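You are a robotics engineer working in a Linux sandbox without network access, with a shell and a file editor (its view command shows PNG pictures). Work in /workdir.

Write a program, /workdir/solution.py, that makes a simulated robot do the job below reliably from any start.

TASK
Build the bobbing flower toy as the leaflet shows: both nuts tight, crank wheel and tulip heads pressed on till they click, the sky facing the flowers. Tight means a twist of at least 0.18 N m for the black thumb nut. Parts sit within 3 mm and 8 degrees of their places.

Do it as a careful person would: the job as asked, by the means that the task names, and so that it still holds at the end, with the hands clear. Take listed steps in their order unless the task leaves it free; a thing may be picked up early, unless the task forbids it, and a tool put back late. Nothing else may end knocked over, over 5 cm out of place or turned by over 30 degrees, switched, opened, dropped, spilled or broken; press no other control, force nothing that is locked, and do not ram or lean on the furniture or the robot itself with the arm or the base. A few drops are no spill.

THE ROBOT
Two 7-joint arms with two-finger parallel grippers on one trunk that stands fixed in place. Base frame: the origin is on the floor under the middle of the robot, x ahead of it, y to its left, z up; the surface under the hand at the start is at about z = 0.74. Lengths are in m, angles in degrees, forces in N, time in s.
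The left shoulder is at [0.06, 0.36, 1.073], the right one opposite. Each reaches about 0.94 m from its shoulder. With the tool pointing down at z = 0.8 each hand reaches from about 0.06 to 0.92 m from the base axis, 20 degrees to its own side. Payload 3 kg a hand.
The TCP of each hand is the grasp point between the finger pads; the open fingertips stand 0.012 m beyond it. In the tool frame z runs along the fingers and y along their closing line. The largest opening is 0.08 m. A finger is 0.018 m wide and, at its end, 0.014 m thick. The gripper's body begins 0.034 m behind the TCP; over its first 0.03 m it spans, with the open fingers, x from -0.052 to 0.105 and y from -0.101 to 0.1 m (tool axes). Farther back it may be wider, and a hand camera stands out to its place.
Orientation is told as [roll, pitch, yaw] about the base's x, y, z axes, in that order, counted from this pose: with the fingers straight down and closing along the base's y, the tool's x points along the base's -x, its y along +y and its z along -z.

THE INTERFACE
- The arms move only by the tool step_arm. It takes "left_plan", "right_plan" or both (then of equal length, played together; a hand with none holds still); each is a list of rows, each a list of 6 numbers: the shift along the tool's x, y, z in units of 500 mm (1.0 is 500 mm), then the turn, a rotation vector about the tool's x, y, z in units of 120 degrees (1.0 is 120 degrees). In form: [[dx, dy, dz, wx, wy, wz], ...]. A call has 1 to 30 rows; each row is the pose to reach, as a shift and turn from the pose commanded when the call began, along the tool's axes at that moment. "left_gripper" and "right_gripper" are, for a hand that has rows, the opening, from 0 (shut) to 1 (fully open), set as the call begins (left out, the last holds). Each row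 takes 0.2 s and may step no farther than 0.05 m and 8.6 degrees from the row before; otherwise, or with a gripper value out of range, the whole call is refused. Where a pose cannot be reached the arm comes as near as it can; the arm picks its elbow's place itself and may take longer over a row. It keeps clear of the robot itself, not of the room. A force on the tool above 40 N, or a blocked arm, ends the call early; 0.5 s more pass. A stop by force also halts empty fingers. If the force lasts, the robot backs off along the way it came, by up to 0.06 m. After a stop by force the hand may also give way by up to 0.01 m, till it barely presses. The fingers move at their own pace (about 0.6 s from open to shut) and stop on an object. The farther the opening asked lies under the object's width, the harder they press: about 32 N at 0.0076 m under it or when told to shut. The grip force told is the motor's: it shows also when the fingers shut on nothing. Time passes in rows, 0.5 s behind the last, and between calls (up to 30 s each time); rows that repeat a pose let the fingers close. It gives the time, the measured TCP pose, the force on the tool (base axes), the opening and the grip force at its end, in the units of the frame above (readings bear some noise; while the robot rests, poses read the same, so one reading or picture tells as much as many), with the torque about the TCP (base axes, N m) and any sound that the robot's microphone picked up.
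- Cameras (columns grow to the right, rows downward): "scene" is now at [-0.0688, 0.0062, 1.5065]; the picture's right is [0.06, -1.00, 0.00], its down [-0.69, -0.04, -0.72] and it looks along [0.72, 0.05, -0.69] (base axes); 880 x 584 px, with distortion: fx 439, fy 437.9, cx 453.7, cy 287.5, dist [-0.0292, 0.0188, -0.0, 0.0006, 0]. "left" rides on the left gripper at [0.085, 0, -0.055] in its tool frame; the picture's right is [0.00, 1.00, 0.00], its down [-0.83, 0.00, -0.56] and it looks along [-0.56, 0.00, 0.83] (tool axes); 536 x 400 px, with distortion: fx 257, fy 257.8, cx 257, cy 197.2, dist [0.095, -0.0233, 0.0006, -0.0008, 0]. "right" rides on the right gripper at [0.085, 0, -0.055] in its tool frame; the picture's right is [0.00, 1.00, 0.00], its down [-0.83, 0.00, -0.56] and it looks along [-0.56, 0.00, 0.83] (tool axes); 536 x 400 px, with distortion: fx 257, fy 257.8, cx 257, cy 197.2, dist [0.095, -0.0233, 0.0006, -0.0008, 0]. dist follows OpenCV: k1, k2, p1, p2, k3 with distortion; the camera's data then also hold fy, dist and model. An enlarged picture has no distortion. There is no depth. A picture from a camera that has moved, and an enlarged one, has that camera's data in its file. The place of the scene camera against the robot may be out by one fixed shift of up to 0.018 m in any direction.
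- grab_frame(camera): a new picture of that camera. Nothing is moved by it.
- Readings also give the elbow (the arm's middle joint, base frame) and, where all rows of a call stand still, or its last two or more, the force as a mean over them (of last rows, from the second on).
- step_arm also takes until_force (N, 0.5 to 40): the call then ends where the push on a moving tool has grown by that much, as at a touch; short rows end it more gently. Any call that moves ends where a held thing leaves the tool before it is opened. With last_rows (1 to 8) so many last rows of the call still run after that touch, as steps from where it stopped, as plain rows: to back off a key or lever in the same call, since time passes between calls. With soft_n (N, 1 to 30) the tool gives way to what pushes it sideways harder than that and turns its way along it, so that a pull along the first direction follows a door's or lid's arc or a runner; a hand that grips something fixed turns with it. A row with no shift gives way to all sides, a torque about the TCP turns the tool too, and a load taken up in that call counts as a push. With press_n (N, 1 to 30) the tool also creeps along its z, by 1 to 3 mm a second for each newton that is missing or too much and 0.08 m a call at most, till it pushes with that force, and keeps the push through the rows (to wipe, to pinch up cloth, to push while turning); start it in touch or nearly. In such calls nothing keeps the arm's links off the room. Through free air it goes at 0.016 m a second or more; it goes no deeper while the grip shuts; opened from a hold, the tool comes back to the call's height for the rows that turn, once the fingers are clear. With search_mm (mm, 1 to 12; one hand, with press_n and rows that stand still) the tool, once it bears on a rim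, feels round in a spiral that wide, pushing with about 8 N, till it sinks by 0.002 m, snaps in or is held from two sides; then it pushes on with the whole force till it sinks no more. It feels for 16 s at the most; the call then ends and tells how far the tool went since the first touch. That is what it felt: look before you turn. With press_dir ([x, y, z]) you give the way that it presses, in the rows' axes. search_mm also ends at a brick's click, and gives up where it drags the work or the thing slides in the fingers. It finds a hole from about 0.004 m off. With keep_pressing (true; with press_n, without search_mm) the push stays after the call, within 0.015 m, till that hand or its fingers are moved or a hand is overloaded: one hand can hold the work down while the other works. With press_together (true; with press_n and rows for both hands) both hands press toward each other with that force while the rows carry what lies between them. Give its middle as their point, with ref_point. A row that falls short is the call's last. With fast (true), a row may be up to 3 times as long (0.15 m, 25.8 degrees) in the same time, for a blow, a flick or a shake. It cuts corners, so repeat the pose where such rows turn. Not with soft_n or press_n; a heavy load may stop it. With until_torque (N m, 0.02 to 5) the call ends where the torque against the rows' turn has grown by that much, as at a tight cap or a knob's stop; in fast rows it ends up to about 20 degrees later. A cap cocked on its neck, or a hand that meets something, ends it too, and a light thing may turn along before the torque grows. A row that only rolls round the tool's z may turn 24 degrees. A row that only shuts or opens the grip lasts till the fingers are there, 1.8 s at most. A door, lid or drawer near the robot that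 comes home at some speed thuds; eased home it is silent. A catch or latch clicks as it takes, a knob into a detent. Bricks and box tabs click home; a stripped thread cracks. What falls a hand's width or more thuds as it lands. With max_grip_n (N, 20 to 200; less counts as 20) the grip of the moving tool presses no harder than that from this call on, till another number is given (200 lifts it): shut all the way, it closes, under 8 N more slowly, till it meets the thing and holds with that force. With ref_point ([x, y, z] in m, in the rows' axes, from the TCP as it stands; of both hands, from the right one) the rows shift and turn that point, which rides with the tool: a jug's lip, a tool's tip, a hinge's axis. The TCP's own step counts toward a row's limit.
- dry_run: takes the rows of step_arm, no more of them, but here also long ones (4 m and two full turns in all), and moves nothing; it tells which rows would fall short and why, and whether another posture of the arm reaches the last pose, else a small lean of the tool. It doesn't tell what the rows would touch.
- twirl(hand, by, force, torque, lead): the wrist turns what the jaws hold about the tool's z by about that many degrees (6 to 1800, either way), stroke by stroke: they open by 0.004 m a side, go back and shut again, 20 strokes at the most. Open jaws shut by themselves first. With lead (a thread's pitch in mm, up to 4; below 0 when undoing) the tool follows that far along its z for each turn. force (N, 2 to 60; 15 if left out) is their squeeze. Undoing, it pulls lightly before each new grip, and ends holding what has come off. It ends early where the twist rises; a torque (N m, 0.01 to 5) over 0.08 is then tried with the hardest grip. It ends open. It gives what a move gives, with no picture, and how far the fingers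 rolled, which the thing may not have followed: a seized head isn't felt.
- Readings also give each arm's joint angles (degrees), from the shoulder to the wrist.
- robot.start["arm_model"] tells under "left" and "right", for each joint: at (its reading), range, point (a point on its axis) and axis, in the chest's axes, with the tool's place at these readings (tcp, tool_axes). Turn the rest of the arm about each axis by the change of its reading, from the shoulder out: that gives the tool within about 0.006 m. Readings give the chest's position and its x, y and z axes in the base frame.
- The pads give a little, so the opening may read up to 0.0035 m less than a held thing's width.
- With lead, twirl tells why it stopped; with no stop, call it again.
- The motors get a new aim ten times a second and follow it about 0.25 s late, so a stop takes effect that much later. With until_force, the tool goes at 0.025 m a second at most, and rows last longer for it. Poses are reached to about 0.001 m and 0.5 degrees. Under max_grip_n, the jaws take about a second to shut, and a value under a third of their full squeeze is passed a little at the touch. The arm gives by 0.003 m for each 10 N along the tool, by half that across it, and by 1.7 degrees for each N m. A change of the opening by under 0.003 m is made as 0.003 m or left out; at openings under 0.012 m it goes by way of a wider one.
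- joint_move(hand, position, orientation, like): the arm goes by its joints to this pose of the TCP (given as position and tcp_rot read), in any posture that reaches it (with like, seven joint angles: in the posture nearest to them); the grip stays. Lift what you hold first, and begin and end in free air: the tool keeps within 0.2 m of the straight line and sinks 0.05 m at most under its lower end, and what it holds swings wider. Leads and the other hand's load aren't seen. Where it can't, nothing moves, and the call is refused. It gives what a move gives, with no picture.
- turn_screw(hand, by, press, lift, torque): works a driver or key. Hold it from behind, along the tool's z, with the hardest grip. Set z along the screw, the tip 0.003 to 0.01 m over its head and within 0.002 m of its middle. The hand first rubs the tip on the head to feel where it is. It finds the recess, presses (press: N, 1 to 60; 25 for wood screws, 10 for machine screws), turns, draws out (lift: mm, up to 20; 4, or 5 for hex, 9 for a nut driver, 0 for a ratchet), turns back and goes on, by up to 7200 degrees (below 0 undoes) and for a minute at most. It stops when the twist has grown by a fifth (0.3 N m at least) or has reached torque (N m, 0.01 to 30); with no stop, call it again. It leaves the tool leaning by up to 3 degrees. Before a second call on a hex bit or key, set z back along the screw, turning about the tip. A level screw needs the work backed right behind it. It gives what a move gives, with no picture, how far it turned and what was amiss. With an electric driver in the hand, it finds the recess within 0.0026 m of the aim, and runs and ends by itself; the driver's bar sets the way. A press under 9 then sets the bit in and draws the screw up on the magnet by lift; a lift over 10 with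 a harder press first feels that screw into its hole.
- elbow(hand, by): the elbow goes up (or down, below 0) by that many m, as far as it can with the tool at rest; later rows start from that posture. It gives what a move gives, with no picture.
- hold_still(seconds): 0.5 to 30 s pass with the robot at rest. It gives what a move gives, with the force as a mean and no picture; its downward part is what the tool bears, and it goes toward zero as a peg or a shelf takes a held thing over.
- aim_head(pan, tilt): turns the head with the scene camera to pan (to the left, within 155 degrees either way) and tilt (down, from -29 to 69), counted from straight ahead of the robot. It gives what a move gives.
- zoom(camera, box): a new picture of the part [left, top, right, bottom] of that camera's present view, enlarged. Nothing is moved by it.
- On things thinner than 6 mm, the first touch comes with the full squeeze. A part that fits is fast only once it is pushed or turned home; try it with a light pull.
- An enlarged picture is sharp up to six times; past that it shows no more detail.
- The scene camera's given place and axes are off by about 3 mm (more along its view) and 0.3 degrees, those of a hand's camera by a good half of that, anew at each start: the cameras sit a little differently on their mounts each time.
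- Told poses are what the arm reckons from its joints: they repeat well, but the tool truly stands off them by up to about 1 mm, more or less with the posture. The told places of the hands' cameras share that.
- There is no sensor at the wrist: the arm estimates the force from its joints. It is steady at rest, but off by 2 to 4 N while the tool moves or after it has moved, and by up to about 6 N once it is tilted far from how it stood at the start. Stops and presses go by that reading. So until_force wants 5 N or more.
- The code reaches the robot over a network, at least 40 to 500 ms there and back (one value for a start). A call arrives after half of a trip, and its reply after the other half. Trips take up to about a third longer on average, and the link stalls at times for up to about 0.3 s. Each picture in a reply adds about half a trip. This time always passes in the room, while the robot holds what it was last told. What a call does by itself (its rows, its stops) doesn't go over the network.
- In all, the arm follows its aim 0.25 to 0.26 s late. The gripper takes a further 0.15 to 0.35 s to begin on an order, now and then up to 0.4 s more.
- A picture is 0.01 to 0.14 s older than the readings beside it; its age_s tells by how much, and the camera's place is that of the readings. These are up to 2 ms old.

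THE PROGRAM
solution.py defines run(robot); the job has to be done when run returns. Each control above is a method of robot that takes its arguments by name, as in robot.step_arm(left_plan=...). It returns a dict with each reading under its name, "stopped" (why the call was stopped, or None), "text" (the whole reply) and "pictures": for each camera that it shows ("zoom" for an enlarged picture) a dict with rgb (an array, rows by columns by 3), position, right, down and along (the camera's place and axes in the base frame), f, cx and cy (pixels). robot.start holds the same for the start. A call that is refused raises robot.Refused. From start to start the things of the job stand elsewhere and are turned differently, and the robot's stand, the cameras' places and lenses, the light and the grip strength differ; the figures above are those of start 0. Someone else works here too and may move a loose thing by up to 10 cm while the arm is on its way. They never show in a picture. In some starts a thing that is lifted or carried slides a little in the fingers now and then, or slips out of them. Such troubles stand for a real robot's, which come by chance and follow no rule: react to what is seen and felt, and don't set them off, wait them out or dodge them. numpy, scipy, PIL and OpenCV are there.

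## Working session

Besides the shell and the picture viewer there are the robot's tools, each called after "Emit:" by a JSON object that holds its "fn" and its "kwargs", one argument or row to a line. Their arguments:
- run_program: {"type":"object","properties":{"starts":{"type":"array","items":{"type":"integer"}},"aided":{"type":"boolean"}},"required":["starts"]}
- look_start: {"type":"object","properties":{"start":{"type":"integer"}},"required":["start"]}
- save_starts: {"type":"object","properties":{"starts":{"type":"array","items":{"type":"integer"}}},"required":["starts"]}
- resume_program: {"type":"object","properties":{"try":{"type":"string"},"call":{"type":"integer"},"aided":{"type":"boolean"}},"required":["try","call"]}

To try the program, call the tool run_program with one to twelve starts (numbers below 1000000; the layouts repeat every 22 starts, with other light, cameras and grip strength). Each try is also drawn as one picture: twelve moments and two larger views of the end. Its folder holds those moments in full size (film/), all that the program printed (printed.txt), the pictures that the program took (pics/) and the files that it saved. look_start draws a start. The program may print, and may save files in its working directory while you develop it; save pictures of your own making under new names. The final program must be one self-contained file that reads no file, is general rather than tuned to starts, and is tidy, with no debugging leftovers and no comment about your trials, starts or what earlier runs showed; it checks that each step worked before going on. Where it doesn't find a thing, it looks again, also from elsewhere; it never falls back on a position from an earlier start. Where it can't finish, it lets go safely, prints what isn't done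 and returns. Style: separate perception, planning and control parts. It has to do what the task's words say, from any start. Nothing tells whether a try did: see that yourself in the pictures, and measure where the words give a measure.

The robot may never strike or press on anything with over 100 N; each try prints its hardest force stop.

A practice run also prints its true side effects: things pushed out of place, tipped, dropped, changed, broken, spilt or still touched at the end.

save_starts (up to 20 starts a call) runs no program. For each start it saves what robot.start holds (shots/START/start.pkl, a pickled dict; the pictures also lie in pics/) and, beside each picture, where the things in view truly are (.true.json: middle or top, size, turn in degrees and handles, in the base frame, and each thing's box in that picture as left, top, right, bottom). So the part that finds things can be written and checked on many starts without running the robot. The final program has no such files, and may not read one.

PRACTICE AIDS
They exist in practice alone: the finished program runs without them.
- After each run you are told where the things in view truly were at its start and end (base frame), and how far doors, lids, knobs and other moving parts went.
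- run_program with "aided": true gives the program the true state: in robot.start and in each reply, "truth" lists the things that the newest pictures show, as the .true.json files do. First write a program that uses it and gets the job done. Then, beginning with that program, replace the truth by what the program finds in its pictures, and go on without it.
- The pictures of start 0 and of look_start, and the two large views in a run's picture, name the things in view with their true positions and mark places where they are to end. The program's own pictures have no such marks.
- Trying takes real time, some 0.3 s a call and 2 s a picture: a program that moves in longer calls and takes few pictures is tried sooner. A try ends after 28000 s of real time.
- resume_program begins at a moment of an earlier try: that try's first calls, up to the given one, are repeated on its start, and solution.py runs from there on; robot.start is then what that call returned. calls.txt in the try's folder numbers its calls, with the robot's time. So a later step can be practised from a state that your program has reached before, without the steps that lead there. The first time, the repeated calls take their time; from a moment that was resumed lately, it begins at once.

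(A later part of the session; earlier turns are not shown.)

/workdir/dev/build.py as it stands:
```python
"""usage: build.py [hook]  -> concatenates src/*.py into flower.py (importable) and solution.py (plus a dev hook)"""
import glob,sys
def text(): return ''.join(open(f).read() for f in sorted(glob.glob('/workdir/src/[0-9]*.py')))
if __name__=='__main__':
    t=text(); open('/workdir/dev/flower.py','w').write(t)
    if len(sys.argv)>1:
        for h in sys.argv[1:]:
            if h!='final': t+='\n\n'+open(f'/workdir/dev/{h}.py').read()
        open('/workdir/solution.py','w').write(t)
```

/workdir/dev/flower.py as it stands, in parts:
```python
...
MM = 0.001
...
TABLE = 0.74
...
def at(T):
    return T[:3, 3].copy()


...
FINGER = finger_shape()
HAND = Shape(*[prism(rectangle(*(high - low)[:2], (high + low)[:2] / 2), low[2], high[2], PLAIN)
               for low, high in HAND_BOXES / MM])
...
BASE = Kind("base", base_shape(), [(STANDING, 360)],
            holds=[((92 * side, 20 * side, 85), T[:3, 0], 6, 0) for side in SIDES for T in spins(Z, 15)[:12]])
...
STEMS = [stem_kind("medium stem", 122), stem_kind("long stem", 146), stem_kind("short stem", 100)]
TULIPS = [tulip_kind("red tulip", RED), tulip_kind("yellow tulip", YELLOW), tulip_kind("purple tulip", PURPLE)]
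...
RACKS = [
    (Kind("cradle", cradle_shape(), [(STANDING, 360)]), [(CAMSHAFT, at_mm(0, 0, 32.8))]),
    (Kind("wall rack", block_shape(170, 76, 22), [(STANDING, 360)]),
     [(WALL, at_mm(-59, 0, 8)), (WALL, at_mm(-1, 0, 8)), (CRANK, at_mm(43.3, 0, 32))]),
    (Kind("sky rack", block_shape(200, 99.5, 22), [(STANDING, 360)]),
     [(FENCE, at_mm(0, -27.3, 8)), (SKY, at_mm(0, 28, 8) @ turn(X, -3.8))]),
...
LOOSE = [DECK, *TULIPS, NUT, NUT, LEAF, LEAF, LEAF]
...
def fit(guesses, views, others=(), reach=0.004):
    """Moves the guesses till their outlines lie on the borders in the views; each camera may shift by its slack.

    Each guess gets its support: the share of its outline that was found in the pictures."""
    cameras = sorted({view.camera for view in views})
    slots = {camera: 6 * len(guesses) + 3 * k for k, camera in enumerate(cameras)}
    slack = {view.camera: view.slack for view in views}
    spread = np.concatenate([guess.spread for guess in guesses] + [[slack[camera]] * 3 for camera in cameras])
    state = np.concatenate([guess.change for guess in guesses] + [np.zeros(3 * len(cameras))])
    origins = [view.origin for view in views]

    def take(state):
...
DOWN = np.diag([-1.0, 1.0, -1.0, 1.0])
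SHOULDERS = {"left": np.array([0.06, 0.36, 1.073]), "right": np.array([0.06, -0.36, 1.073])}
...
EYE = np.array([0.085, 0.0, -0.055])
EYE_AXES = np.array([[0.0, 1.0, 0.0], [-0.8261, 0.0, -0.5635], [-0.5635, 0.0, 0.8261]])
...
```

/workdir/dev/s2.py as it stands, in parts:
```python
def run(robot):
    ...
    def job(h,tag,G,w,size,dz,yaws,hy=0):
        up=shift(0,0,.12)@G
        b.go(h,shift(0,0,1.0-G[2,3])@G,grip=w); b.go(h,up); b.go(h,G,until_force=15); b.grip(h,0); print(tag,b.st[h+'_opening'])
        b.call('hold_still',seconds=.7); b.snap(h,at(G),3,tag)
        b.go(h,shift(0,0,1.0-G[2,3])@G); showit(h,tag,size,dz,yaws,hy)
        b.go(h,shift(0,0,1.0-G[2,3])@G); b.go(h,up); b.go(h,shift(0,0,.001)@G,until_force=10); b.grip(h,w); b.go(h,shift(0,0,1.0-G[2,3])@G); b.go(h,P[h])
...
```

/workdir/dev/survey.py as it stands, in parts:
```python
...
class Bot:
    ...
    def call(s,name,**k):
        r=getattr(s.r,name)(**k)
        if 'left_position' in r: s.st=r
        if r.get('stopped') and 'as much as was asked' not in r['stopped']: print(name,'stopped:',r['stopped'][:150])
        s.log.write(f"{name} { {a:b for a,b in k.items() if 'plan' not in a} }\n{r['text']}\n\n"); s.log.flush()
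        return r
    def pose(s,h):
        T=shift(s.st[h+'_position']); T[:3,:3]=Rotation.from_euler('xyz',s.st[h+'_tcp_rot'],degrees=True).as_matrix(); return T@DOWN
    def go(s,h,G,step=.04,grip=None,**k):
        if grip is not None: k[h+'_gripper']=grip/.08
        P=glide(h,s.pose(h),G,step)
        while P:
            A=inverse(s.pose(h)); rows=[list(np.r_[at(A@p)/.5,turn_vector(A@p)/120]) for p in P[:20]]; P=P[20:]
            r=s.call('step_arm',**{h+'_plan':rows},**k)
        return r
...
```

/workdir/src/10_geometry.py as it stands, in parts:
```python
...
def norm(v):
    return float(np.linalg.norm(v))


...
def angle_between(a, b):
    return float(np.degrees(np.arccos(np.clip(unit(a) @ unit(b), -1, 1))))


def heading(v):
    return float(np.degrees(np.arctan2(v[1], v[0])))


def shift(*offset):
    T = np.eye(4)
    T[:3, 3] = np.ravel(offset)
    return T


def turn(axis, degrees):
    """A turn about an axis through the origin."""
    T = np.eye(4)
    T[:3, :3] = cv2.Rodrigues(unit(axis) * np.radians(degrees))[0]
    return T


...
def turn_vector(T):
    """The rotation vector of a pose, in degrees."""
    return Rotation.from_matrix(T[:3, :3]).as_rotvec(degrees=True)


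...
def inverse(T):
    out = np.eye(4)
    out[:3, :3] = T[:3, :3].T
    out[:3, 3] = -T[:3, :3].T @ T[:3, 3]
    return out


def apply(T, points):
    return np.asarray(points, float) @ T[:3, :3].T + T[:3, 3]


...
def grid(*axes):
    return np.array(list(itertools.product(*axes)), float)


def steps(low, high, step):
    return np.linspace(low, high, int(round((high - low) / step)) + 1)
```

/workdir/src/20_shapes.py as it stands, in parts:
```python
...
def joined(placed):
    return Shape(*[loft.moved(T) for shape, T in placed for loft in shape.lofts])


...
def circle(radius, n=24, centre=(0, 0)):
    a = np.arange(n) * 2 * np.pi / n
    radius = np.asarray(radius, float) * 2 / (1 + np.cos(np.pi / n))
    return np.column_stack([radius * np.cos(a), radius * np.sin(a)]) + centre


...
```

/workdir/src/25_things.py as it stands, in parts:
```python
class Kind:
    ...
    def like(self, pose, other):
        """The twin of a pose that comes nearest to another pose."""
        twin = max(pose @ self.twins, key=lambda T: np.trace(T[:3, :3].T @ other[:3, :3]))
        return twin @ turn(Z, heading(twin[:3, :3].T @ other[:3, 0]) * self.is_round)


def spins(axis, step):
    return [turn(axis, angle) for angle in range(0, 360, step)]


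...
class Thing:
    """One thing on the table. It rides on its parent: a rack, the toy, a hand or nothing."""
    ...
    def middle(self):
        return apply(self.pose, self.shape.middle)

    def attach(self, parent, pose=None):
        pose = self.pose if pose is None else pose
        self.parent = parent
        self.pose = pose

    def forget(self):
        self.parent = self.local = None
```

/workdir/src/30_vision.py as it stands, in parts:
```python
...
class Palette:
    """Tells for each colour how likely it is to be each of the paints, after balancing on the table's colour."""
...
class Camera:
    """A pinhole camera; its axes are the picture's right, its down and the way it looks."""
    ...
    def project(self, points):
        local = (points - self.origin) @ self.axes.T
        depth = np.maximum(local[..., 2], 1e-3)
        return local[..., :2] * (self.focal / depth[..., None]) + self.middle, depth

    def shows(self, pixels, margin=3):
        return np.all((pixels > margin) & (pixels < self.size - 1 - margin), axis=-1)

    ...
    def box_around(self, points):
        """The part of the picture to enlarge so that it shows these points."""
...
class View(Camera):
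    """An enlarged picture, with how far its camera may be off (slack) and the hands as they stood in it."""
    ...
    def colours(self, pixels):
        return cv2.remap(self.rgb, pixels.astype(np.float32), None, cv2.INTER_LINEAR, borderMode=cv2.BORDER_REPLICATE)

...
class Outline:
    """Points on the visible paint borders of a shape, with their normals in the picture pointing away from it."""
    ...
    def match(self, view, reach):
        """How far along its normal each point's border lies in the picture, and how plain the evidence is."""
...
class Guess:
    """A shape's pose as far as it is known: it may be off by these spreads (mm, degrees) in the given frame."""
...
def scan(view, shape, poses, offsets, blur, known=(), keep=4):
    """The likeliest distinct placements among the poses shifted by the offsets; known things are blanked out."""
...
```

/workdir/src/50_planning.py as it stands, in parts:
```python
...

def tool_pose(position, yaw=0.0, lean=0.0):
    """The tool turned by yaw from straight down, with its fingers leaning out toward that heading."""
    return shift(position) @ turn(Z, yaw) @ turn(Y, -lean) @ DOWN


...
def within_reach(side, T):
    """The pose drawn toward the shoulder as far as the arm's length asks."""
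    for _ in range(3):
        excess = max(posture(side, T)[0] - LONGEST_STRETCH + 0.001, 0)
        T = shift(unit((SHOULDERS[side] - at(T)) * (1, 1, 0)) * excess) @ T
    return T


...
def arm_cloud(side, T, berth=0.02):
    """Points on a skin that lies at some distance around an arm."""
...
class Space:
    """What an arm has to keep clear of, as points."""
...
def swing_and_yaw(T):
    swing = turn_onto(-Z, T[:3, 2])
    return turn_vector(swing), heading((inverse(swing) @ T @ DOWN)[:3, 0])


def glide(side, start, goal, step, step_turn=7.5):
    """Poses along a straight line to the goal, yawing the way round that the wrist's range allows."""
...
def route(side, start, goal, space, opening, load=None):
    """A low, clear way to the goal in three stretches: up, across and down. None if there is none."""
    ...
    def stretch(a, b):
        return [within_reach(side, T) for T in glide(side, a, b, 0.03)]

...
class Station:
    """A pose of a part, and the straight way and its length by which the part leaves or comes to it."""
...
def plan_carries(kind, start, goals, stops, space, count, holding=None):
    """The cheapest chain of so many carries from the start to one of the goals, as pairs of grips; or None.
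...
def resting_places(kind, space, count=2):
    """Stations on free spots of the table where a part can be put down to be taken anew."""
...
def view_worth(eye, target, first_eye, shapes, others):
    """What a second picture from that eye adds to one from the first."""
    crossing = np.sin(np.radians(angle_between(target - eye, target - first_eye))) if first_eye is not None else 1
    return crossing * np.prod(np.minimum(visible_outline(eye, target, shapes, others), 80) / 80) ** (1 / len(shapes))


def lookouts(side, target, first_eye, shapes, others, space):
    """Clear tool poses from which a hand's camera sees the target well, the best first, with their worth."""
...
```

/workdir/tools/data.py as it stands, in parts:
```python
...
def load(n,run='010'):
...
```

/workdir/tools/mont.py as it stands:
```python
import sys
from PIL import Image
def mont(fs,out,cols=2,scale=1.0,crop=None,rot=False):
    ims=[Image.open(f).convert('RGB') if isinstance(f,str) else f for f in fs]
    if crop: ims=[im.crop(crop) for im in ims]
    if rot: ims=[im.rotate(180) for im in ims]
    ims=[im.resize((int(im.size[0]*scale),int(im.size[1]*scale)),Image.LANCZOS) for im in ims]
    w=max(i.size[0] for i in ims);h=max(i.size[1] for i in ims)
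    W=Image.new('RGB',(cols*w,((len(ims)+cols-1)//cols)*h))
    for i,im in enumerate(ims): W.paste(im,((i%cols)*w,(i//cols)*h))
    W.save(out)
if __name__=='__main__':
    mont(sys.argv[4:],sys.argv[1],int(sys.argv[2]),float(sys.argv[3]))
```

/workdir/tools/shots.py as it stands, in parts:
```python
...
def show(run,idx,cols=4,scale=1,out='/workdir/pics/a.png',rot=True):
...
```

```bash
cd /workdir && cat > src/35_world.py <<'E'


class World:
    """Where everything is believed to be."""

    def __init__(self):
        self.base, self.leaflet = Thing(BASE), Thing(LEAFLET)
        self.racks = [Thing(kind) for kind, _ in RACKS]
        racked = [Thing(kind, T, rack) for rack, (_, contents) in zip(self.racks, RACKS) for kind, T in contents]
        self.things = [self.base, self.leaflet, *self.racks, *racked, *[Thing(kind) for kind in LOOSE]]

    def of_kind(self, kind):
        return [thing for thing in self.things if thing.kind is kind]

    def placed(self, without=()):
        return [(thing.shape, thing.pose) for thing in self.things if thing.known and thing not in without]

    def clouds(self, without=()):
        return [apply(T, shape.cloud) for shape, T in self.placed(without)]

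    def group(self, root, without=()):
        """A thing that stands by itself, with all that rides on it."""
        return [thing for thing in self.things if thing.root is root and thing not in without]

    def group_shape(self, root, without=()):
        def within(thing):
            return np.eye(4) if thing is root else within(thing.parent) @ thing.local

        return joined([(thing.shape, within(thing)) for thing in self.group(root, without)])


# How far a pose may be off, in mm along and degrees about a frame's axes.
FLAT = (10, 10, 0.6, 0.2, 0.2, 10)
FREE = (12, 12, 8, 15, 15, 15)
HELD = (3, 1, 3, 1.5, 6, 1.5)

WORK_AREA = ((0.77, 0.0), (0.27, 0.5))


def trusted(guess):
    return guess is not None and guess.support > 0.5 and guess.points >= 20


def search(shape, rests, views, area, known, spread=FLAT, yaws=None):
    """The best guess of a shape that rests in one of the given ways in an area: (centre, half its extent)."""
    (centre, half), guesses = area, []
    step = float(np.clip(shape.radius / 8, 0.003, 0.005))
    step_turn = float(np.clip(np.degrees(2 * step / shape.radius), 3, 15))
    offsets = grid(steps(-half[0], half[0], step), steps(-half[1], half[1], step), [0])
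    poses = [shift(centre[0], centre[1], 0) @ turn(Z, yaw) @ T for T, period in rests
             for yaw in (np.arange(0, period, step_turn) if yaws is None else steps(*yaws, step_turn))]
    for score, T in scan(views[0], shape, poses, offsets, step, known):
        if score > 0.1 and (not guesses or score > 0.7 * guesses[0][0]):
            guess = Guess(shape, T, shift(apply(T, shape.middle)), spread)
            fit([guess], views, known, 1.5 * step)
            guesses.append((score, guess))
    return max(guesses, key=lambda found: found[0] + found[1].support, default=(0, None))[1]


def find(world, root, views):
    """Looks all over the work area for a thing that stands by itself; first as a kit is laid out, then anyhow."""
    shape, known = world.group_shape(root), world.placed(world.group(root))
    facing = (-135, -45) if root.shape.radius > 0.09 else None
    guess = search(shape, root.kind.rests[:1], views, WORK_AREA, known, FLAT, facing)
    if not trusted(guess) or guess.support < 0.65:
        other = search(shape, root.kind.rests, views, WORK_AREA, known, FREE if root.kind.holds else FLAT)
        guess = other if not trusted(guess) or (trusted(other) and other.support > guess.support + 0.1) else guess
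    if trusted(guess):
        root.pose = guess.pose
    return trusted(guess)


def track(world, root, views, without=(), spread=FLAT, far=0.03):
    """Corrects the pose of a thing that stands by itself from near views; False if it isn't about there."""
    shape, known = world.group_shape(root, without), world.placed(world.group(root, without))
    frame = shift(apply(root.pose, shape.middle))
    guess = Guess(shape, root.pose, frame, spread)
    fit([guess], views, known, 0.004)
    if not trusted(guess) or guess.support < 0.7:
        span = min(np.degrees(far / shape.radius), 90)
        other = search(shape, [(shift(-frame[0, 3], -frame[1, 3], 0) @ root.pose, 0)], views, (at(frame), (far, far)),
                       known, spread, (-span, span))
        guess = other if trusted(other) and other.support > guess.support + 0.05 else guess
    if trusted(guess):
        root.pose = guess.pose
    return trusted(guess)


def refit(world, thing, views, spread, frame=None, reach=0.003):
    """A guess of one thing's pose, made from where it is believed to be."""
    guess = Guess(thing.shape, thing.pose, shift(thing.middle) if frame is None else frame, spread)
    fit([guess], views, world.placed([thing]), reach)
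    return guess


def track_held(world, thing, tool, views):
    """Corrects how a thing lies in the fingers, between which it may have slid or swung."""
    guess = refit(world, thing, views, HELD, tool)
    if not trusted(guess) or guess.support < 0.7:
        known = world.placed([thing])
        poses = [tool @ turn(Y, angle) @ thing.local for angle in steps(-45, 45, 5)]
        offsets = grid(steps(-0.04, 0.04, 0.002), [0], steps(-0.04, 0.04, 0.002)) @ tool[:3, :3].T
        for _, T in scan(views[0], thing.shape, poses, offsets, 0.002, known):
            other = Guess(thing.shape, T, tool, HELD)
            fit([other], views, known, 0.003)
            guess = other if trusted(other) and other.support > guess.support + 0.05 else guess
    if trusted(guess):
        thing.pose = guess.pose
    return trusted(guess)


def mount_error(view, fingers):
    """How far a hand's camera sits from its told place, judged by its own fingers."""
    view.hands, view.slack = [], 0.004
    guesses = [Guess(shape, T, T, np.zeros(6)) for shape, T in fingers]
    error = fit(guesses, [view], reach=0.006)[view.name]
    return error if all(trusted(guess) for guess in guesses) else None
E
cat > src/60_control.py <<'E'


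# ======================================================================================================
# Control
# ======================================================================================================

class Mishap(Exception):
    """Something didn't go as planned; the step may be tried again."""


class Sensor:
    """What is known of one camera."""

    def __init__(self, picture):
        self.told = Camera(picture["position"], [picture["right"], picture["down"], picture["along"]], picture["f"],
                           (picture["cx"], picture["cy"]), np.shape(picture["rgb"])[1::-1])
        self.error, self.palette = np.zeros(3), None


class Arm:
    """One arm with its gripper. A held thing is its load."""

    STILL_ROWS = 3

    def __init__(self, rig, side):
        self.rig, self.side, self.load, self.load_width = rig, side, None, 0.0

    @property
    def pose(self):
        T = shift(self.rig.readings[self.side + "_position"])
        T[:3, :3] = Rotation.from_euler("xyz", self.rig.readings[self.side + "_tcp_rot"], degrees=True).as_matrix()
        return T @ DOWN

    @property
    def opening(self):
        return self.rig.readings[self.side + "_opening"]

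    @property
    def force(self):
        return np.array(self.rig.readings[self.side + "_contact_force"])

    @property
    def other(self):
        return self.rig.arms[HANDS[1 - HANDS.index(self.side)]]

    @property
    def fingers(self):
        return [(FINGER, self.pose @ T @ shift(0, self.opening / 2, 0)) for T in spins(Z, 180)]

    def run(self, poses, opening=None, **options):
        """Runs through the poses. False if a touch that was asked for ended that early."""
        poses = list(poses)
        if opening is not None:
            options[self.side + "_gripper"] = float(np.clip(opening / WIDE_OPEN, 0, 1))
        while poses:
            back = inverse(self.pose)
            rows = [np.append(at(back @ T) / 0.5, turn_vector(back @ T) / 120) for T in poses[:30]]
            count = max(1, next((k for k, row in enumerate(rows) if max(norm(row[:3]), norm(row[3:])) > 1), len(rows)))
            stopped = self.rig.call("step_arm", **{self.side + "_plan": np.array(rows[:count]).tolist()}, **options)["stopped"]
            poses = poses[count:]
            options.pop(self.side + "_gripper", None)
            if self.load and ("left the tool" in (stopped or "") or self.opening < self.load_width / 2):
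                name = self.load.kind.name
                self.load.forget()
                self.load = None
                raise Mishap(f"the {name} slipped out of the fingers")
            if stopped and "as much as was asked" not in stopped:
                raise Mishap(f"the {self.side} arm was stopped: {stopped}")
            if stopped:
                return False
        return True

    def line(self, goal, step=0.012, settle=True, **options):
        """Goes straight to a pose near by."""
        poses = glide(self.side, self.pose, goal, step, 5.0)
        return self.run(poses + poses[-1:] * (self.STILL_ROWS * settle), **options)

    def set_opening(self, opening, **options):
        self.run([self.pose], opening, **options)

    def grip(self, width, **options):
        """Shuts the fingers, and tells whether they have met something of about that width."""
        self.set_opening(0, **options)
        return width * 0.8 - 0.003 < self.opening < width * 1.1 + 0.002


class Rig:
    """The robot: its arms and its cameras."""

    def __init__(self, robot):
        self.robot, self.readings = robot, robot.start
        self.arms = {side: Arm(self, side) for side in HANDS}
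        self.sensors = {name: Sensor(robot.start["pictures"][name]) for name in ("scene", *HANDS)}

    def call(self, tool, **arguments):
        try:
            reply = getattr(self.robot, tool)(**arguments)
        except self.robot.Refused as refusal:
            raise Mishap(f"{tool} was refused: {refusal}") from None
        if "left_position" in reply:
            self.readings = reply
        return reply

    def camera(self, name):
        camera, error = copy.copy(self.sensors[name].told), self.sensors[name].error
        if name in self.arms:
            T = self.arms[name].pose
            camera.origin, camera.axes = apply(T, EYE + error), EYE_AXES @ T[:3, :3].T
        else:
            camera.origin = camera.origin + error
        return camera

    def look(self, name, points, slack=0.0003):
        """An enlarged picture of these points."""
        camera = self.camera(name)
        picture = self.call("zoom", camera=name, box=camera.box_around(points))["pictures"]["zoom"]
        hands = [placed for arm in self.arms.values() for placed in [(HAND, arm.pose), *arm.fingers]]
        view = View(picture, name, camera, slack, hands, self.sensors[name].palette)
        if view.palette is None:
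            pixels = view.project(grid(steps(0.53, 0.95, 0.015), steps(-0.55, 0.55, 0.015), [TABLE]))[0]
            view.palette = self.sensors[name].palette = Palette(view.colours(pixels[view.shows(pixels)][None])[0])
        return view
E
cat > src/70_job.py <<'E'


# ======================================================================================================
# The job
# ======================================================================================================

PARKED = {"left": tool_pose((0.40, 0.55, 1.0), -25), "right": tool_pose((0.40, -0.55, 1.0), 25)}
HOVER = 0.005


def ball(centre, radius):
    return centre + radius * np.vstack([np.eye(3), -np.eye(3)])


def corners_of(things, margin=0.008):
    return np.vstack([ball(corner, margin) for thing in things for corner in apply(thing.pose, thing.shape.corners)])


class Handler:
    """Finds things, takes them, carries them and puts them down."""

    def __init__(self, robot):
        self.rig, self.world = Rig(robot), World()
        self.arms = self.rig.arms

    # ---- Getting about

    def space(self, arm=None, without=()):
        loads = [each.load for each in self.arms.values() if each is arm]
        return Space(self.world.clouds([*without, *loads]) + ([arm_cloud(arm.other.side, arm.other.pose)] if arm else []))

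    def travel(self, arm, goal, opening=None, careful=0.0):
        """Takes a hand to a pose by a clear way; the last bit, as long as careful says, ends at any touch."""
        stretches = route(arm.side, arm.pose, goal, self.space(arm), opening or arm.opening, arm.load)
        if stretches is None:
            raise Mishap(f"there is no clear way for the {arm.side} hand")
        poses = [T for stretch in stretches for T in stretch + stretch[-1:]]
        far = [T for T in poses if norm(at(T) - at(goal)) >= careful]
        arm.run(far + far[-1:] * 2, opening)
        if careful and not arm.line(goal, until_force=8):
            raise Mishap(f"the {arm.side} hand met something on its way")
        if norm(at(arm.pose) - at(goal)) > 0.012:
            raise Mishap(f"the {arm.side} hand fell short of its goal")

    def park(self, *arms):
        for arm in arms:
            if norm(at(arm.pose) - at(PARKED[arm.side])) > 0.02:
                self.travel(arm, PARKED[arm.side], None if arm.load else WIDE_OPEN)

    # ---- Looking

    def overview(self):
        (x, y), (dx, dy) = WORK_AREA
        return self.rig.look("scene", np.vstack([grid((x - dx, x + dx), (y - dy, y + dy), [TABLE]), (x + dx, y, TABLE + 0.25)]))

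    def calibrate(self):
        """Finds how the cameras sit: those of the hands by their fingers, the head's by the toy's base."""
        for side, arm in self.arms.items():
            arm.run(glide(side, arm.pose, PARKED[side], 0.04) + [PARKED[side]] * 4, WIDE_OPEN)
            error = mount_error(self.rig.look(side, apply(arm.pose, grid((-0.02, 0.02), (-0.06, 0.06), [0]))), arm.fingers)
            if error is None:
                raise Mishap(f"the {side} camera doesn't show its fingers")
            self.rig.sensors[side].error += error @ arm.pose[:3, :3]
        base, arm = self.world.base, self.arms["right"]
        if not find(self.world, base, [self.overview()]):
            raise Mishap("the base isn't in sight")
        head = self.rig.look("scene", corners_of([base], 0.02), 0.015)
        rough, views = base.pose, []
        for yaw in (0, 70):
            T = shift(base.middle[0], base.middle[1], 1.0) @ turn(Z, yaw) @ shift(-0.14, 0, 0) @ DOWN
            self.travel(arm, within_reach(arm.side, T))
            views.append(self.rig.look(arm.side, corners_of([base], 0.03)))
        self.park(arm)
        if not track(self.world, base, views, spread=(10, 10, 1, 0.2, 0.2, 10)):
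            raise Mishap("the base isn't in sight")
        self.rig.sensors["scene"].error += at(base.pose) - at(rough)
        head.origin = head.origin + at(base.pose) - at(rough)
        self.rig.sensors["scene"].error += fit([Guess(base.shape, base.pose, base.pose, np.zeros(6))], [head])["scene"]

    def survey(self):
        """Brings the place of everything on the table up to date, as the head sees it."""
        self.park(*self.arms.values())
        views = [self.overview()]
        roots = [thing for thing in self.world.things if thing.parent is None]
        for root in roots:
            if root.known and not track(self.world, root, views, far=0.01):
                root.forget()
        for root in roots:
            if not root.known:
                find(self.world, root, views)

    def sight(self, thing, arm):
        """Corrects a standing thing's pose with a hand's camera."""
        root = thing.root
        views = [self.rig.look(arm.side, corners_of([thing], 0.012 if thing is root else 0.025))]
        if not track(self.world, root, views, far=0.02):
            raise Mishap(f"the {root.kind.name} isn't where it was")
        if thing is not root:
            guess = refit(self.world, thing, views, (1, 1, 1, 2, 2, 2))
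            if not trusted(guess):
                raise Mishap(f"the {thing.kind.name} isn't where it was")
            thing.pose = guess.pose

    def second_eye(self, arm, target, things):
        """Brings the other hand's camera to look at the target from the side, unless the head sees it as well."""
        helper, first = arm.other, self.rig.camera(arm.side).origin
        shapes = [(thing.shape, thing.pose) for thing in things]
        others = self.world.placed(things) + [(HAND, arm.pose), *arm.fingers]
        by_head = 0.6 * view_worth(self.rig.camera("scene").origin, target, first, shapes, others)
        if helper.opening > WIDE_OPEN - 0.005:
            for worth, T in lookouts(helper.side, target, first, shapes, others, self.space(helper))[:3]:
                if worth > by_head and route(helper.side, helper.pose, T, self.space(helper), WIDE_OPEN):
                    self.travel(helper, T)
                    return helper.side
        return "scene"

    # ---- Taking and letting go

    def plan(self, thing, start, goals):
        """The first carry of the shortest chain that brings a thing to one of the goals."""
        arm, space = thing.parent, self.space(without=[thing])
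        holding = (arm.side, inverse(thing.local), arm.load_width) if isinstance(arm, Arm) else None
        stops = resting_places(thing.kind, space)
        for count in (1, 2, 3):
            chain = plan_carries(thing.kind, start, goals, stops, space, count, holding)
            if chain:
                return chain[0]
        raise Mishap(f"no hand can bring the {thing.kind.name} to its place")

    def take(self, thing, grip):
        arm, believed = self.arms[grip.side], thing.pose

        def tool():
            return thing.kind.like(thing.pose, believed) @ inverse(believed) @ grip.tool

        self.park(arm.other)
        self.travel(arm, shift(grip.back) @ grip.tool, grip.opening)
        self.sight(thing, arm)
        if norm(at(tool()) - at(grip.tool)) > 0.015:
            raise Mishap(f"the {thing.kind.name} has been moved")
        arm.line(shift(grip.back * 0.8) @ tool(), settle=False)
        arrived = arm.line(tool(), until_force=8)
        try:
            self.sight(thing, arm)
            if not arrived or norm(at(tool()) - at(arm.pose)) > 0.005:
                raise Mishap(f"the fingers didn't get round the {thing.kind.name}")
            if norm(at(tool()) - at(arm.pose)) > 0.001:
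                arm.line(tool(), 0.002, until_force=8)
            if not arm.grip(grip.width):
                raise Mishap(f"the fingers didn't close on the {thing.kind.name}")
        except Mishap:
            self.withdraw(arm, grip)
            raise
        thing.attach(arm)
        arm.load, arm.load_width = thing, arm.opening
        arm.line(shift(grip.station.way * grip.station.length) @ arm.pose, 0.006, settle=False)

    def withdraw(self, arm, grip, parent=None):
        """Opens the fingers and backs away."""
        if arm.load:
            arm.load.attach(parent)
            arm.load = None
        arm.set_opening(grip.opening)
        arm.line(shift(grip.back) @ arm.pose, 0.008)

    def tool_for(self, thing, pose):
        """The tool pose that puts a held thing at that pose or at the nearest of its twins."""
        return thing.kind.like(pose, thing.pose) @ inverse(thing.local)

    def put_down(self, thing, grip):
        arm = self.arms[grip.side]
        self.travel(arm, shift(0, 0, 0.012) @ grip.tool, careful=0.03)
        if not track_held(self.world, thing, arm.pose, [self.rig.look(arm.side, corners_of([thing], 0.012))]):
            raise Mishap(f"the {thing.kind.name} can't be made out in the fingers")
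        arm.line(shift(0, 0, -0.002) @ self.tool_for(thing, grip.station.pose), 0.0015, until_force=6)
        rest = thing.kind.like(grip.station.pose, thing.pose) @ inverse(thing.kind.like(thing.pose, thing.pose)) @ thing.pose
        self.withdraw(arm, grip)
        thing.pose = rest


class Seat:
    """A part's place: its pose on its host, the way out of it and how deep the part goes in.

    The mouth is where the two first meet, in the part's frame; choices are turns of the part that do as well."""

    def __init__(self, host, local, depth, mouth, way=Z, choices=(np.eye(4),), square=False, sinks=0.0):
        self.host, self.local, self.depth, self.mouth, self.choices = host, local, depth * MM, mouth, choices
        self.local_way, self.square, self.sinks = way, square, sinks * MM

    @property
    def pose(self):
        return self.host.pose @ self.local

    @property
    def way(self):
        return self.pose[:3, :3] @ self.local_way

    def stations(self):
        return [Station(self.pose @ T, self.way, self.depth + HOVER + 0.003, square=self.square) for T in self.choices]

    def nearest(self, thing):
        """The seated pose that comes nearest to how the thing stands."""
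        poses = [thing.kind.like(self.pose @ T, thing.pose) for T in self.choices]
        return max(poses, key=lambda T: np.trace(T[:3, :3].T @ thing.pose[:3, :3]))

    def misfit(self, thing):
        """How far the thing stands out of the seat, beside it (m) and askew (degrees)."""
        seated = self.nearest(thing)
        off = thing.middle - apply(seated, thing.shape.middle)
        out = off @ self.way
        return max(out, min(0, out + self.sinks)), norm(off - out * self.way), norm(turn_vector(inverse(seated) @ thing.pose))


class Builder(Handler):
    """Puts the toy together."""

    def measure(self, arm, thing, seat, eyes):
        """Measures a held thing and its seat together, in the pictures of two cameras."""
        world, mouth = self.world, apply(seat.pose, np.array(seat.mouth) * MM) + seat.way * seat.depth
        points = np.vstack([ball(point, 0.03) for point in mouth] + [ball(at(arm.pose), 0.015)])
        views = [self.rig.look(name, points, 0.0003 if name == arm.side else 0.002) for name in eyes]
        if not track(world, world.base, views, spread=(3, 3, 0.7, 0.2, 0.2, 1), far=0.015):
            raise Mishap("the toy isn't where it was")
        if not track_held(world, thing, arm.pose, views):
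            raise Mishap(f"the {thing.kind.name} can't be made out in the fingers")
        host = seat.host
        fixed = world.group(world.base) if host is world.base else [host]
        shape = world.group_shape(host) if host is world.base else host.shape
        guesses = [Guess(thing.shape, thing.pose, arm.pose, HELD),
                   Guess(shape, host.pose, shift(mouth.mean(axis=0)), (2, 2, 0.7, 0.2, 0.2, 0.7))]
        fit(guesses, views, world.placed([thing, *fixed]), 0.0015)
        thing.pose = guesses[0].pose
        if trusted(guesses[1]):
            host.pose = guesses[1].pose

    def line_up(self, arm, thing, seat, eyes):
        """Brings a held thing just in front of its seat. Gives the tool pose at which it will be home."""
        for _ in range(3):
            self.measure(arm, thing, seat, eyes)
            home = seat.nearest(thing) @ inverse(thing.local)
            hover = shift(seat.way * (seat.depth + HOVER)) @ home
            change = inverse(arm.pose) @ hover
            arm.line(hover, 0.004, until_force=8)
            if norm(at(change)) < 0.004 and norm(turn_vector(change)) < 2.5:
                break
        return home

    def insert(self, arm, thing, seat, eyes):
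        for _ in range(3):
            home = self.line_up(arm, thing, seat, eyes)
            arm.line(shift(-seat.way * 0.0012) @ home, 0.0015, until_force=9)
            if (at(arm.pose) - at(home)) @ seat.way < 0.002:
                return
            arm.line(shift(seat.way * (seat.depth + HOVER)) @ home, 0.005)
        raise Mishap(f"the {thing.kind.name} doesn't go in")

    def check(self, thing, seat, eyes):
        """Looks whether a thing that was let go sits in its seat."""
        world = self.world
        views = [self.rig.look(name, corners_of([thing], 0.02), 0.002) for name in eyes]
        track(world, world.base, views, [thing], (3, 3, 0.7, 0.2, 0.2, 1), 0.015)
        guess = refit(world, thing, views, (2, 2, 4, 3, 3, 3), reach=0.005)
        if not trusted(guess):
            thing.forget()
            raise Mishap(f"the {thing.kind.name} isn't in its place")
        thing.pose = guess.pose
        out, beside, askew = seat.misfit(thing)
        if out > 0.002 or beside > 0.0025 or askew > 6:
            raise Mishap(f"the {thing.kind.name} doesn't sit right")

    def bring(self, thing, seat):
        """Fetches a thing, by way of the table where one carry won't do, till it hangs in front of its seat."""
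        for _ in range(5):
            goals = seat.stations()
            start = Station(thing.pose, length=0.035 if thing.parent else 0.015)
            pick, place = self.plan(thing, start, goals)
            if pick:
                self.take(thing, pick)
            if place.station not in goals:
                self.put_down(thing, place)
                continue
            arm = self.arms[place.side]
            self.travel(arm, shift(seat.way * (seat.depth + HOVER + 0.003)) @ place.tool, careful=0.03)
            return arm, place
        raise Mishap(f"the {thing.kind.name} doesn't get to its place")

    def install(self, thing, seat):
        arm, grip = self.bring(thing, seat)
        mouth = apply(seat.pose, np.mean(seat.mouth, axis=0) * MM) + seat.way * seat.depth
        eyes = [arm.side, self.second_eye(arm, mouth, [thing, seat.host])]
        self.insert(arm, thing, seat, eyes)
        self.withdraw(arm, grip, seat.host)
        self.check(thing, seat, eyes)
        self.park(arm.other)
E
cat > dev/dbg.py <<'E'
# ---------------- development hooks (not part of the final program)
import pickle,time,os,sys
np.set_printoptions(suppress=True,linewidth=170,precision=2)
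class D: log=None; n=0; pic=0; t0=time.time(); b=None; draw=True; fits=[]
def LOG(*a):
    if D.log is None: D.log=open('log.txt','w')
    D.log.write(f'[{D.n} {time.time()-D.t0:.0f}s] '+' '.join(str(x) for x in a)+'\n'); D.log.flush()
def PS(T): return f"{np.round(at(T)*1000,1)} yaw {swing_and_yaw(T)[1]:.0f} lean {angle_between(T[:3,2],-Z):.0f}>{heading(T[:3,2]):.0f}"
_call=Rig.call
def call(s,tool,**k):
    D.n+=1
    r=_call(s,tool,**k)
    if tool=='zoom': return r
    h=k.get('hand') or ('left' if 'left_plan' in k else 'right'); a=s.arms[h]
    LOG(' ',tool,h,len(k.get(h+'_plan',[])),{x:(round(y,3) if isinstance(y,float) else y) for x,y in k.items() if 'plan' not in x and x!='hand'},PS(a.pose),'F',a.force.round(1),'o',round(a.opening*1000,1),('STOP '+r['stopped'][:110]) if r.get('stopped') else '',('SOUND '+str(r['sound'])) if r.get('sound') else '')
    extra=[l for l in r['text'].split('\n') if not l.startswith(('left_','right_','time','chest','head'))]
    if extra and (tool!='step_arm' or 'press_n' in k or 'sound' in r['text']): LOG('     TEXT',' | '.join(extra)[:500])
    return r
Rig.call=call
_look=Rig.look
def look(s,name,points,slack=.0003):
    v=_look(s,name,points,slack); v.num=D.n; return v
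Rig.look=look
_fit=fit
NAMES={id(k.shape):k.name for k in globals().values() if isinstance(k,Kind)}; NAMES.update({id(k.shape):k.name for k in STEMS+TULIPS})
def fit(guesses,views,others=(),reach=.004):
    r=_fit(guesses,views,others,reach)
    LOG('    fit',[getattr(v,'num',0) for v in views],' | '.join(f"{NAMES.get(id(g.shape),'grp')} s{g.support:.2f} n{g.points} d{np.r_[g.change[:3]*1000,np.degrees(g.change[3:])].round(1)}" for g in guesses),{k:(x*1000).round(1).tolist() for k,x in r.items() if norm(x)>.0003})
    for v in views: v.last=getattr(v,'last',{}); v.last.update({id(g.shape):(g.shape,g.pose,r[v.name],[(h.shape,h.pose) for h in guesses if h is not g]+list(others)) for g in guesses})
    for v in D.fits:
        if v not in views: draw(v)
    D.fits=list(views)
    return r
def draw(v):
    if not D.draw: return
    im=np.clip(v.rgb*1.25,0,255).astype('u1'); o0=v.origin
    for sh,T,d,others in list(v.last.values())[-3:]:
        v.origin=o0+d; o=Outline(v,sh,T,others+v.hands,120); off,st=o.match(v,.001)
        for p,dd,s in zip(o.pixels,off,st):
            c=(0,255,0) if s>.4 and abs(dd)*np.median(o.depth)/v.focal<.0006 else (255,255,0) if s>.4 else (255,0,255)
            cv2.circle(im,(int(p[0]*16),int(p[1]*16)),14,c,-1,cv2.LINE_AA,4)
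    v.origin=o0
    if v.axes[1]@Z>.2: im=np.ascontiguousarray(im[::-1,::-1])
    cv2.putText(im,f'{v.num} {v.name}',(3,14),0,.5,(255,255,0)); os.makedirs('ov',exist_ok=True); cv2.imwrite(f'ov/{v.num:04d}.jpg',im[...,::-1])
def traced(cls,name,show=lambda s,a,r:''):
    f=getattr(cls,name)
    def g(s,*a,**k):
        LOG(name,*[x.kind.name if isinstance(x,Thing) else x.side for x in a if isinstance(x,(Thing,Arm))]); t=time.time()
        try: r=f(s,*a,**k)
        except Mishap as e: LOG('  !!',name,e); raise
        m=show(s,a,r)
        if m: LOG('  ->',name,m,f'{time.time()-t:.1f}s')
        return r
    setattr(cls,name,g)
def GS(g): return 'held' if g is None else f"{g.side} {PS(g.tool)} open {g.opening*1000:.0f} back {(g.back*1000).round(0)} cost {g.cost:.1f} in-part {(at(inverse(g.station.pose)@g.tool)*1000).round(0)}"
traced(Handler,'plan',lambda s,a,r:'\n      pick '+GS(r[0])+'\n      place '+GS(r[1]))
for n in 'take put_down survey calibrate withdraw'.split(): traced(Handler,n)
traced(Handler,'second_eye',lambda s,a,r:r)
for n in 'insert measure'.split(): traced(Builder,n)
_misfit=Seat.misfit
def misfit(s,t):
    r=_misfit(s,t); LOG('  misfit',t.kind.name,f'out {r[0]*1000:.1f} beside {r[1]*1000:.1f} askew {r[2]:.1f}'); return r
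Seat.misfit=misfit
def state_of(b):
    w=b.world; ix={id(t):i for i,t in enumerate(w.things)}
    return dict(n=D.n,things=[(t.local,None if t.parent is None else t.parent.side if isinstance(t.parent,Arm) else ix[id(t.parent)],{k:v for k,v in vars(t).items() if k not in('kind','shape','local','parent')}) for t in w.things],
        sensors={k:(vars(s.told),s.error,s.palette.cloth if s.palette else None) for k,s in b.rig.sensors.items()},widths={h:a.load_width for h,a in b.arms.items()},
        readings={k:v for k,v in b.rig.readings.items() if k not in('pictures','truth')},extra={k:v for k,v in vars(b).items() if isinstance(v,(int,float,str,np.ndarray))})
def checkpoint(b,tag):
    pickle.dump(state_of(b),open(f'cp_{tag}.pkl','wb')); LOG('=== checkpoint',tag,'call',D.n)
def restore(robot,path):
    S=pickle.load(open(path,'rb')); st=robot.start
    class R: pass
    fake=R(); fake.start=dict(S['readings'],pictures={k:dict(position=v[0]['origin'],right=v[0]['axes'][0],down=v[0]['axes'][1],along=v[0]['axes'][2],f=v[0]['focal'],cx=v[0]['middle'][0],cy=v[0]['middle'][1],rgb=np.zeros((v[0]['size'][1],v[0]['size'][0],3))) for k,v in S['sensors'].items()})
    b=Builder(fake); b.rig.robot=robot; D.n=S['n']; vars(b).update(S['extra'])
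    if st and 'left_position' in st: b.rig.readings=st
    for k,(_,e,c) in S['sensors'].items(): b.rig.sensors[k].error=e; b.rig.sensors[k].palette=Palette(np.array([c]))
    for t,(T,p,more) in zip(b.world.things,S['things']):
        t.local=T; t.parent=None if p is None else b.arms[p] if isinstance(p,str) else b.world.things[p]; vars(t).update(more)
        if isinstance(p,str): b.arms[p].load=t; b.arms[p].load_width=S['widths'][p]
    return b
def flush():
    for v in D.fits: draw(v)
E
cat > dev/t1.py <<'E'
def run(robot):
    b=Builder(robot)
    try:
        b.calibrate(); b.survey(); checkpoint(b,'survey')
        LOG([(t.kind.name,at(t.pose).round(3).tolist()) if t.known else t.kind.name+' ???' for t in b.world.things])
        print([t.kind.name for t in b.world.things if not t.known], {k:(s.error*1000).round(1).tolist() for k,s in b.rig.sensors.items()})
    finally: flush()
E
cat > tools/ov.py <<'E'
"usage: ov.py run cols scale n1 n2 a-b ..."
import sys,glob,os; sys.path.insert(0,'/workdir/tools')
from mont import mont
run=sorted(glob.glob(f'/workdir/runs/*{sys.argv[1]}*'))[-1]; fs=sorted(glob.glob(run+'/ov/*.jpg')); sel=[]
for a in sys.argv[4:]:
    lo,hi=(map(int,a.split('-')) if '-' in a else (int(a),int(a))); sel+=[f for f in fs if lo<=int(os.path.basename(f)[:4])<=hi]
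from PIL import Image
ims=[Image.open(f).convert('RGB') for f in (sel or fs)]; ims=[i.resize((536,int(i.size[1]*536/i.size[0]))) if i.size[0]>600 and len(ims)>2 else i for i in ims]
mont(ims,'/workdir/pics/a.png',int(sys.argv[2]),float(sys.argv[3])); print(run,len(ims))
E
python dev/build.py dbg t1 && python -c "import sys; sys.path.insert(0,'.'); import solution"
```

```text
(no output)
```

Emit:
{"fn": "run_program", "kwargs": {
  "starts": [0]
}}

```text
start 0: the program crashed; ended at 4 s after 2 calls; force stops 0; side effects: none; picture: runs/012_start0/film.png
truly, at the start (base frame, m): crank toy base middle [0.785, 0.074, 0.798], turned -91.0 degrees; blue side wall middle [0.634, 0.351, 0.791], turned -95.0 degrees; blue side wall middle [0.628, 0.293, 0.791], turned -95.0 degrees; camshaft middle [0.658, 0.033, 0.773], turned 99.0 degrees; green deck middle [0.579, 0.025, 0.753], turned -91.0 degrees; medium green stem middle [0.867, -0.256, 0.809], turned -90.0 degrees; leaf pair middle [0.739, -0.136, 0.747], turned -75.0 degrees; long green stem middle [0.867, -0.164, 0.821], turned -90.0 degrees; leaf pair middle [0.551, -0.146, 0.747], turned -109.0 degrees; short green stem middle [0.867, -0.21, 0.798], turned -90.0 degrees; leaf pair middle [0.624, -0.319, 0.747], turned -56.0 degrees; red toadstool middle [0.867, -0.118, 0.784], turned -90.0 degrees; white fence middle [0.805, 0.37, 0.775], turned -97.0 degrees; sky board middle [0.867, 0.363, 0.852], turned -97.0 degrees; black thumb nut middle [0.627, -0.156, 0.748], turned -71.0 degrees; black thumb nut middle [0.619, -0.235, 0.748], turned -107.0 degrees
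truly, at the end (base frame, m): crank toy base middle [0.785, 0.074, 0.798], turned -91.0 degrees; blue side wall middle [0.634, 0.351, 0.791], turned -95.0 degrees; blue side wall middle [0.628, 0.293, 0.791], turned -95.0 degrees; camshaft middle [0.658, 0.033, 0.773], turned 99.0 degrees; green deck middle [0.579, 0.025, 0.753], turned -91.0 degrees; medium green stem middle [0.867, -0.256, 0.809], turned -90.0 degrees; leaf pair middle [0.739, -0.136, 0.747], turned -75.0 degrees; long green stem middle [0.867, -0.164, 0.821], turned -90.0 degrees; leaf pair middle [0.551, -0.146, 0.747], turned -109.0 degrees; short green stem middle [0.867, -0.21, 0.798], turned -90.0 degrees; leaf pair middle [0.624, -0.319, 0.747], turned -56.0 degrees; red toadstool middle [0.867, -0.118, 0.784], turned -90.0 degrees; white fence middle [0.805, 0.37, 0.775], turned -97.0 degrees; sky board middle [0.867, 0.363, 0.852], turned -97.0 degrees; black thumb nut middle [0.627, -0.156, 0.748], turned -71.0 degrees; black thumb nut middle [0.619, -0.235, 0.748], turned -107.0 degrees
Traceback (most recent call last):
  File "solution.py", line 1738, in run
    b.calibrate(); b.survey(); checkpoint(b,'survey')
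    ~~~~~~~~~~~^^
  File "solution.py", line 1698, in g
    try: r=f(s,*a,**k)
           ~^^^^^^^^^^
  File "solution.py", line 1415, in calibrate
    raise Mishap(f"the {side} camera doesn't show its fingers")
<run_path>.Mishap: the left camera doesn't show its fingers
```

```bash
cd /workdir && cat runs/012_start0/log.txt; python tools/ov.py 012 1 1
```

```text
[0 0s] calibrate
[1 1s]   step_arm left 12 {'left_gripper': 1.0} [ 399.5  549.8 1000. ] yaw -25 lean 0>47 F [ 0.2 -1.3 -1.2] o 80.1  
[2 2s]     fit [2] grp s0.50 n44 d[ 0.  0.  0.  0.  0. -0.] | grp s1.00 n46 d[ 0.  0. -0. -0. -0. -0.] {'left': [-0.1, -1.4, -0.6]}
[2 2s]   !! calibrate the left camera doesn't show its fingers
/workdir/runs/012_start0 1
```

View /workdir/pics/a.png

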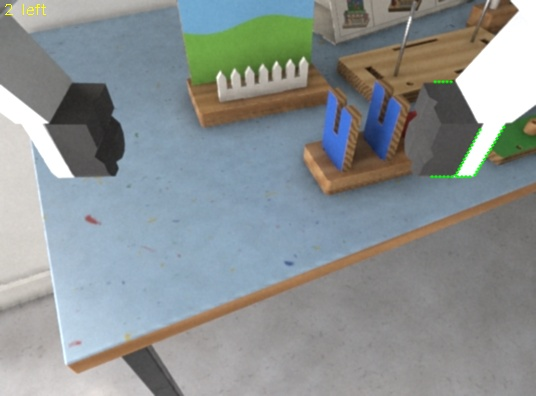

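```bash
cd /workdir && python - <<'E'
s=open('src/70_job.py').read()
a=s.index("    def calibrate(self):"); b=s.index("        base, arm = self.world.base, self.arms")
s=s[:a]+'''    def calibrate_hand(self, arm):
        """Finds how a hand's camera sits, from its own fingers seen against the table."""
        for x, y in ((0.52, 0.33), (0.48, 0.25), (0.56, 0.4)):
            T = tool_pose((x, y * np.sign(SHOULDERS[arm.side][1]), 1.02), lean=-12)
            arm.run(glide(arm.side, arm.pose, T, 0.04) + [T] * 4, WIDE_OPEN)
            view = self.rig.look(arm.side, apply(arm.pose, grid((-0.02, 0.02), (-0.06, 0.06), [0])))
            error = mount_error(view, arm.fingers)
            if error is not None:
                self.rig.sensors[arm.side].error = error @ arm.pose[:3, :3]
                arm.run(glide(arm.side, arm.pose, PARKED[arm.side], 0.04))
                return
        raise Mishap(f"the {arm.side} camera doesn't show its fingers")

    def calibrate_head(self):
        """Finds how the head's camera sits, from the toy's base as a hand's camera sees it."""
'''+s[b:]
open('src/70_job.py','w').write(s)
E
sed -i "s/'take put_down survey calibrate withdraw'/'take put_down survey calibrate_head withdraw'/" dev/dbg.py; sed -i 's/b.calibrate();/[b.calibrate_hand(a) for a in b.arms.values()]; b.calibrate_head();/' dev/t1.py; python dev/build.py dbg t1
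```

```text
(no output)
```

Emit:
{"fn": "run_program", "kwargs": {
  "starts": [0]
}}

```text
start 0: the program ran to its end; ended at 34 s after 16 calls; force stops 0; side effects: none; picture: runs/013_start0/film.png
truly, at the start (base frame, m): crank toy base middle [0.785, 0.074, 0.798], turned -91.0 degrees; blue side wall middle [0.634, 0.351, 0.791], turned -95.0 degrees; blue side wall middle [0.628, 0.293, 0.791], turned -95.0 degrees; camshaft middle [0.658, 0.033, 0.773], turned 99.0 degrees; green deck middle [0.579, 0.025, 0.753], turned -91.0 degrees; medium green stem middle [0.867, -0.256, 0.809], turned -90.0 degrees; leaf pair middle [0.739, -0.136, 0.747], turned -75.0 degrees; long green stem middle [0.867, -0.164, 0.821], turned -90.0 degrees; leaf pair middle [0.551, -0.146, 0.747], turned -109.0 degrees; short green stem middle [0.867, -0.21, 0.798], turned -90.0 degrees; leaf pair middle [0.624, -0.319, 0.747], turned -56.0 degrees; red toadstool middle [0.867, -0.118, 0.784], turned -90.0 degrees; white fence middle [0.805, 0.37, 0.775], turned -97.0 degrees; sky board middle [0.867, 0.363, 0.852], turned -97.0 degrees; black thumb nut middle [0.627, -0.156, 0.748], turned -71.0 degrees; black thumb nut middle [0.619, -0.235, 0.748], turned -107.0 degrees
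truly, at the end (base frame, m): crank toy base middle [0.785, 0.074, 0.798], turned -91.0 degrees; blue side wall middle [0.634, 0.351, 0.791], turned -95.0 degrees; blue side wall middle [0.628, 0.293, 0.791], turned -95.0 degrees; camshaft middle [0.658, 0.033, 0.773], turned 99.0 degrees; green deck middle [0.579, 0.025, 0.753], turned -91.0 degrees; medium green stem middle [0.867, -0.256, 0.809], turned -90.0 degrees; leaf pair middle [0.739, -0.136, 0.747], turned -75.0 degrees; long green stem middle [0.867, -0.164, 0.821], turned -90.0 degrees; leaf pair middle [0.551, -0.146, 0.747], turned -109.0 degrees; short green stem middle [0.867, -0.21, 0.798], turned -90.0 degrees; leaf pair middle [0.624, -0.319, 0.747], turned -56.0 degrees; red toadstool middle [0.867, -0.118, 0.784], turned -90.0 degrees; white fence middle [0.805, 0.37, 0.775], turned -97.0 degrees; sky board middle [0.867, 0.363, 0.852], turned -97.0 degrees; black thumb nut middle [0.627, -0.156, 0.748], turned -71.0 degrees; black thumb nut middle [0.619, -0.235, 0.748], turned -107.0 degrees
['leaflet', 'sky rack', 'fence', 'sky'] {'scene': [-8.6, -8.5, 15.6], 'left': [-0.5, -1.4, -0.2], 'right': [2.0, 0.1, -1.5]}
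```

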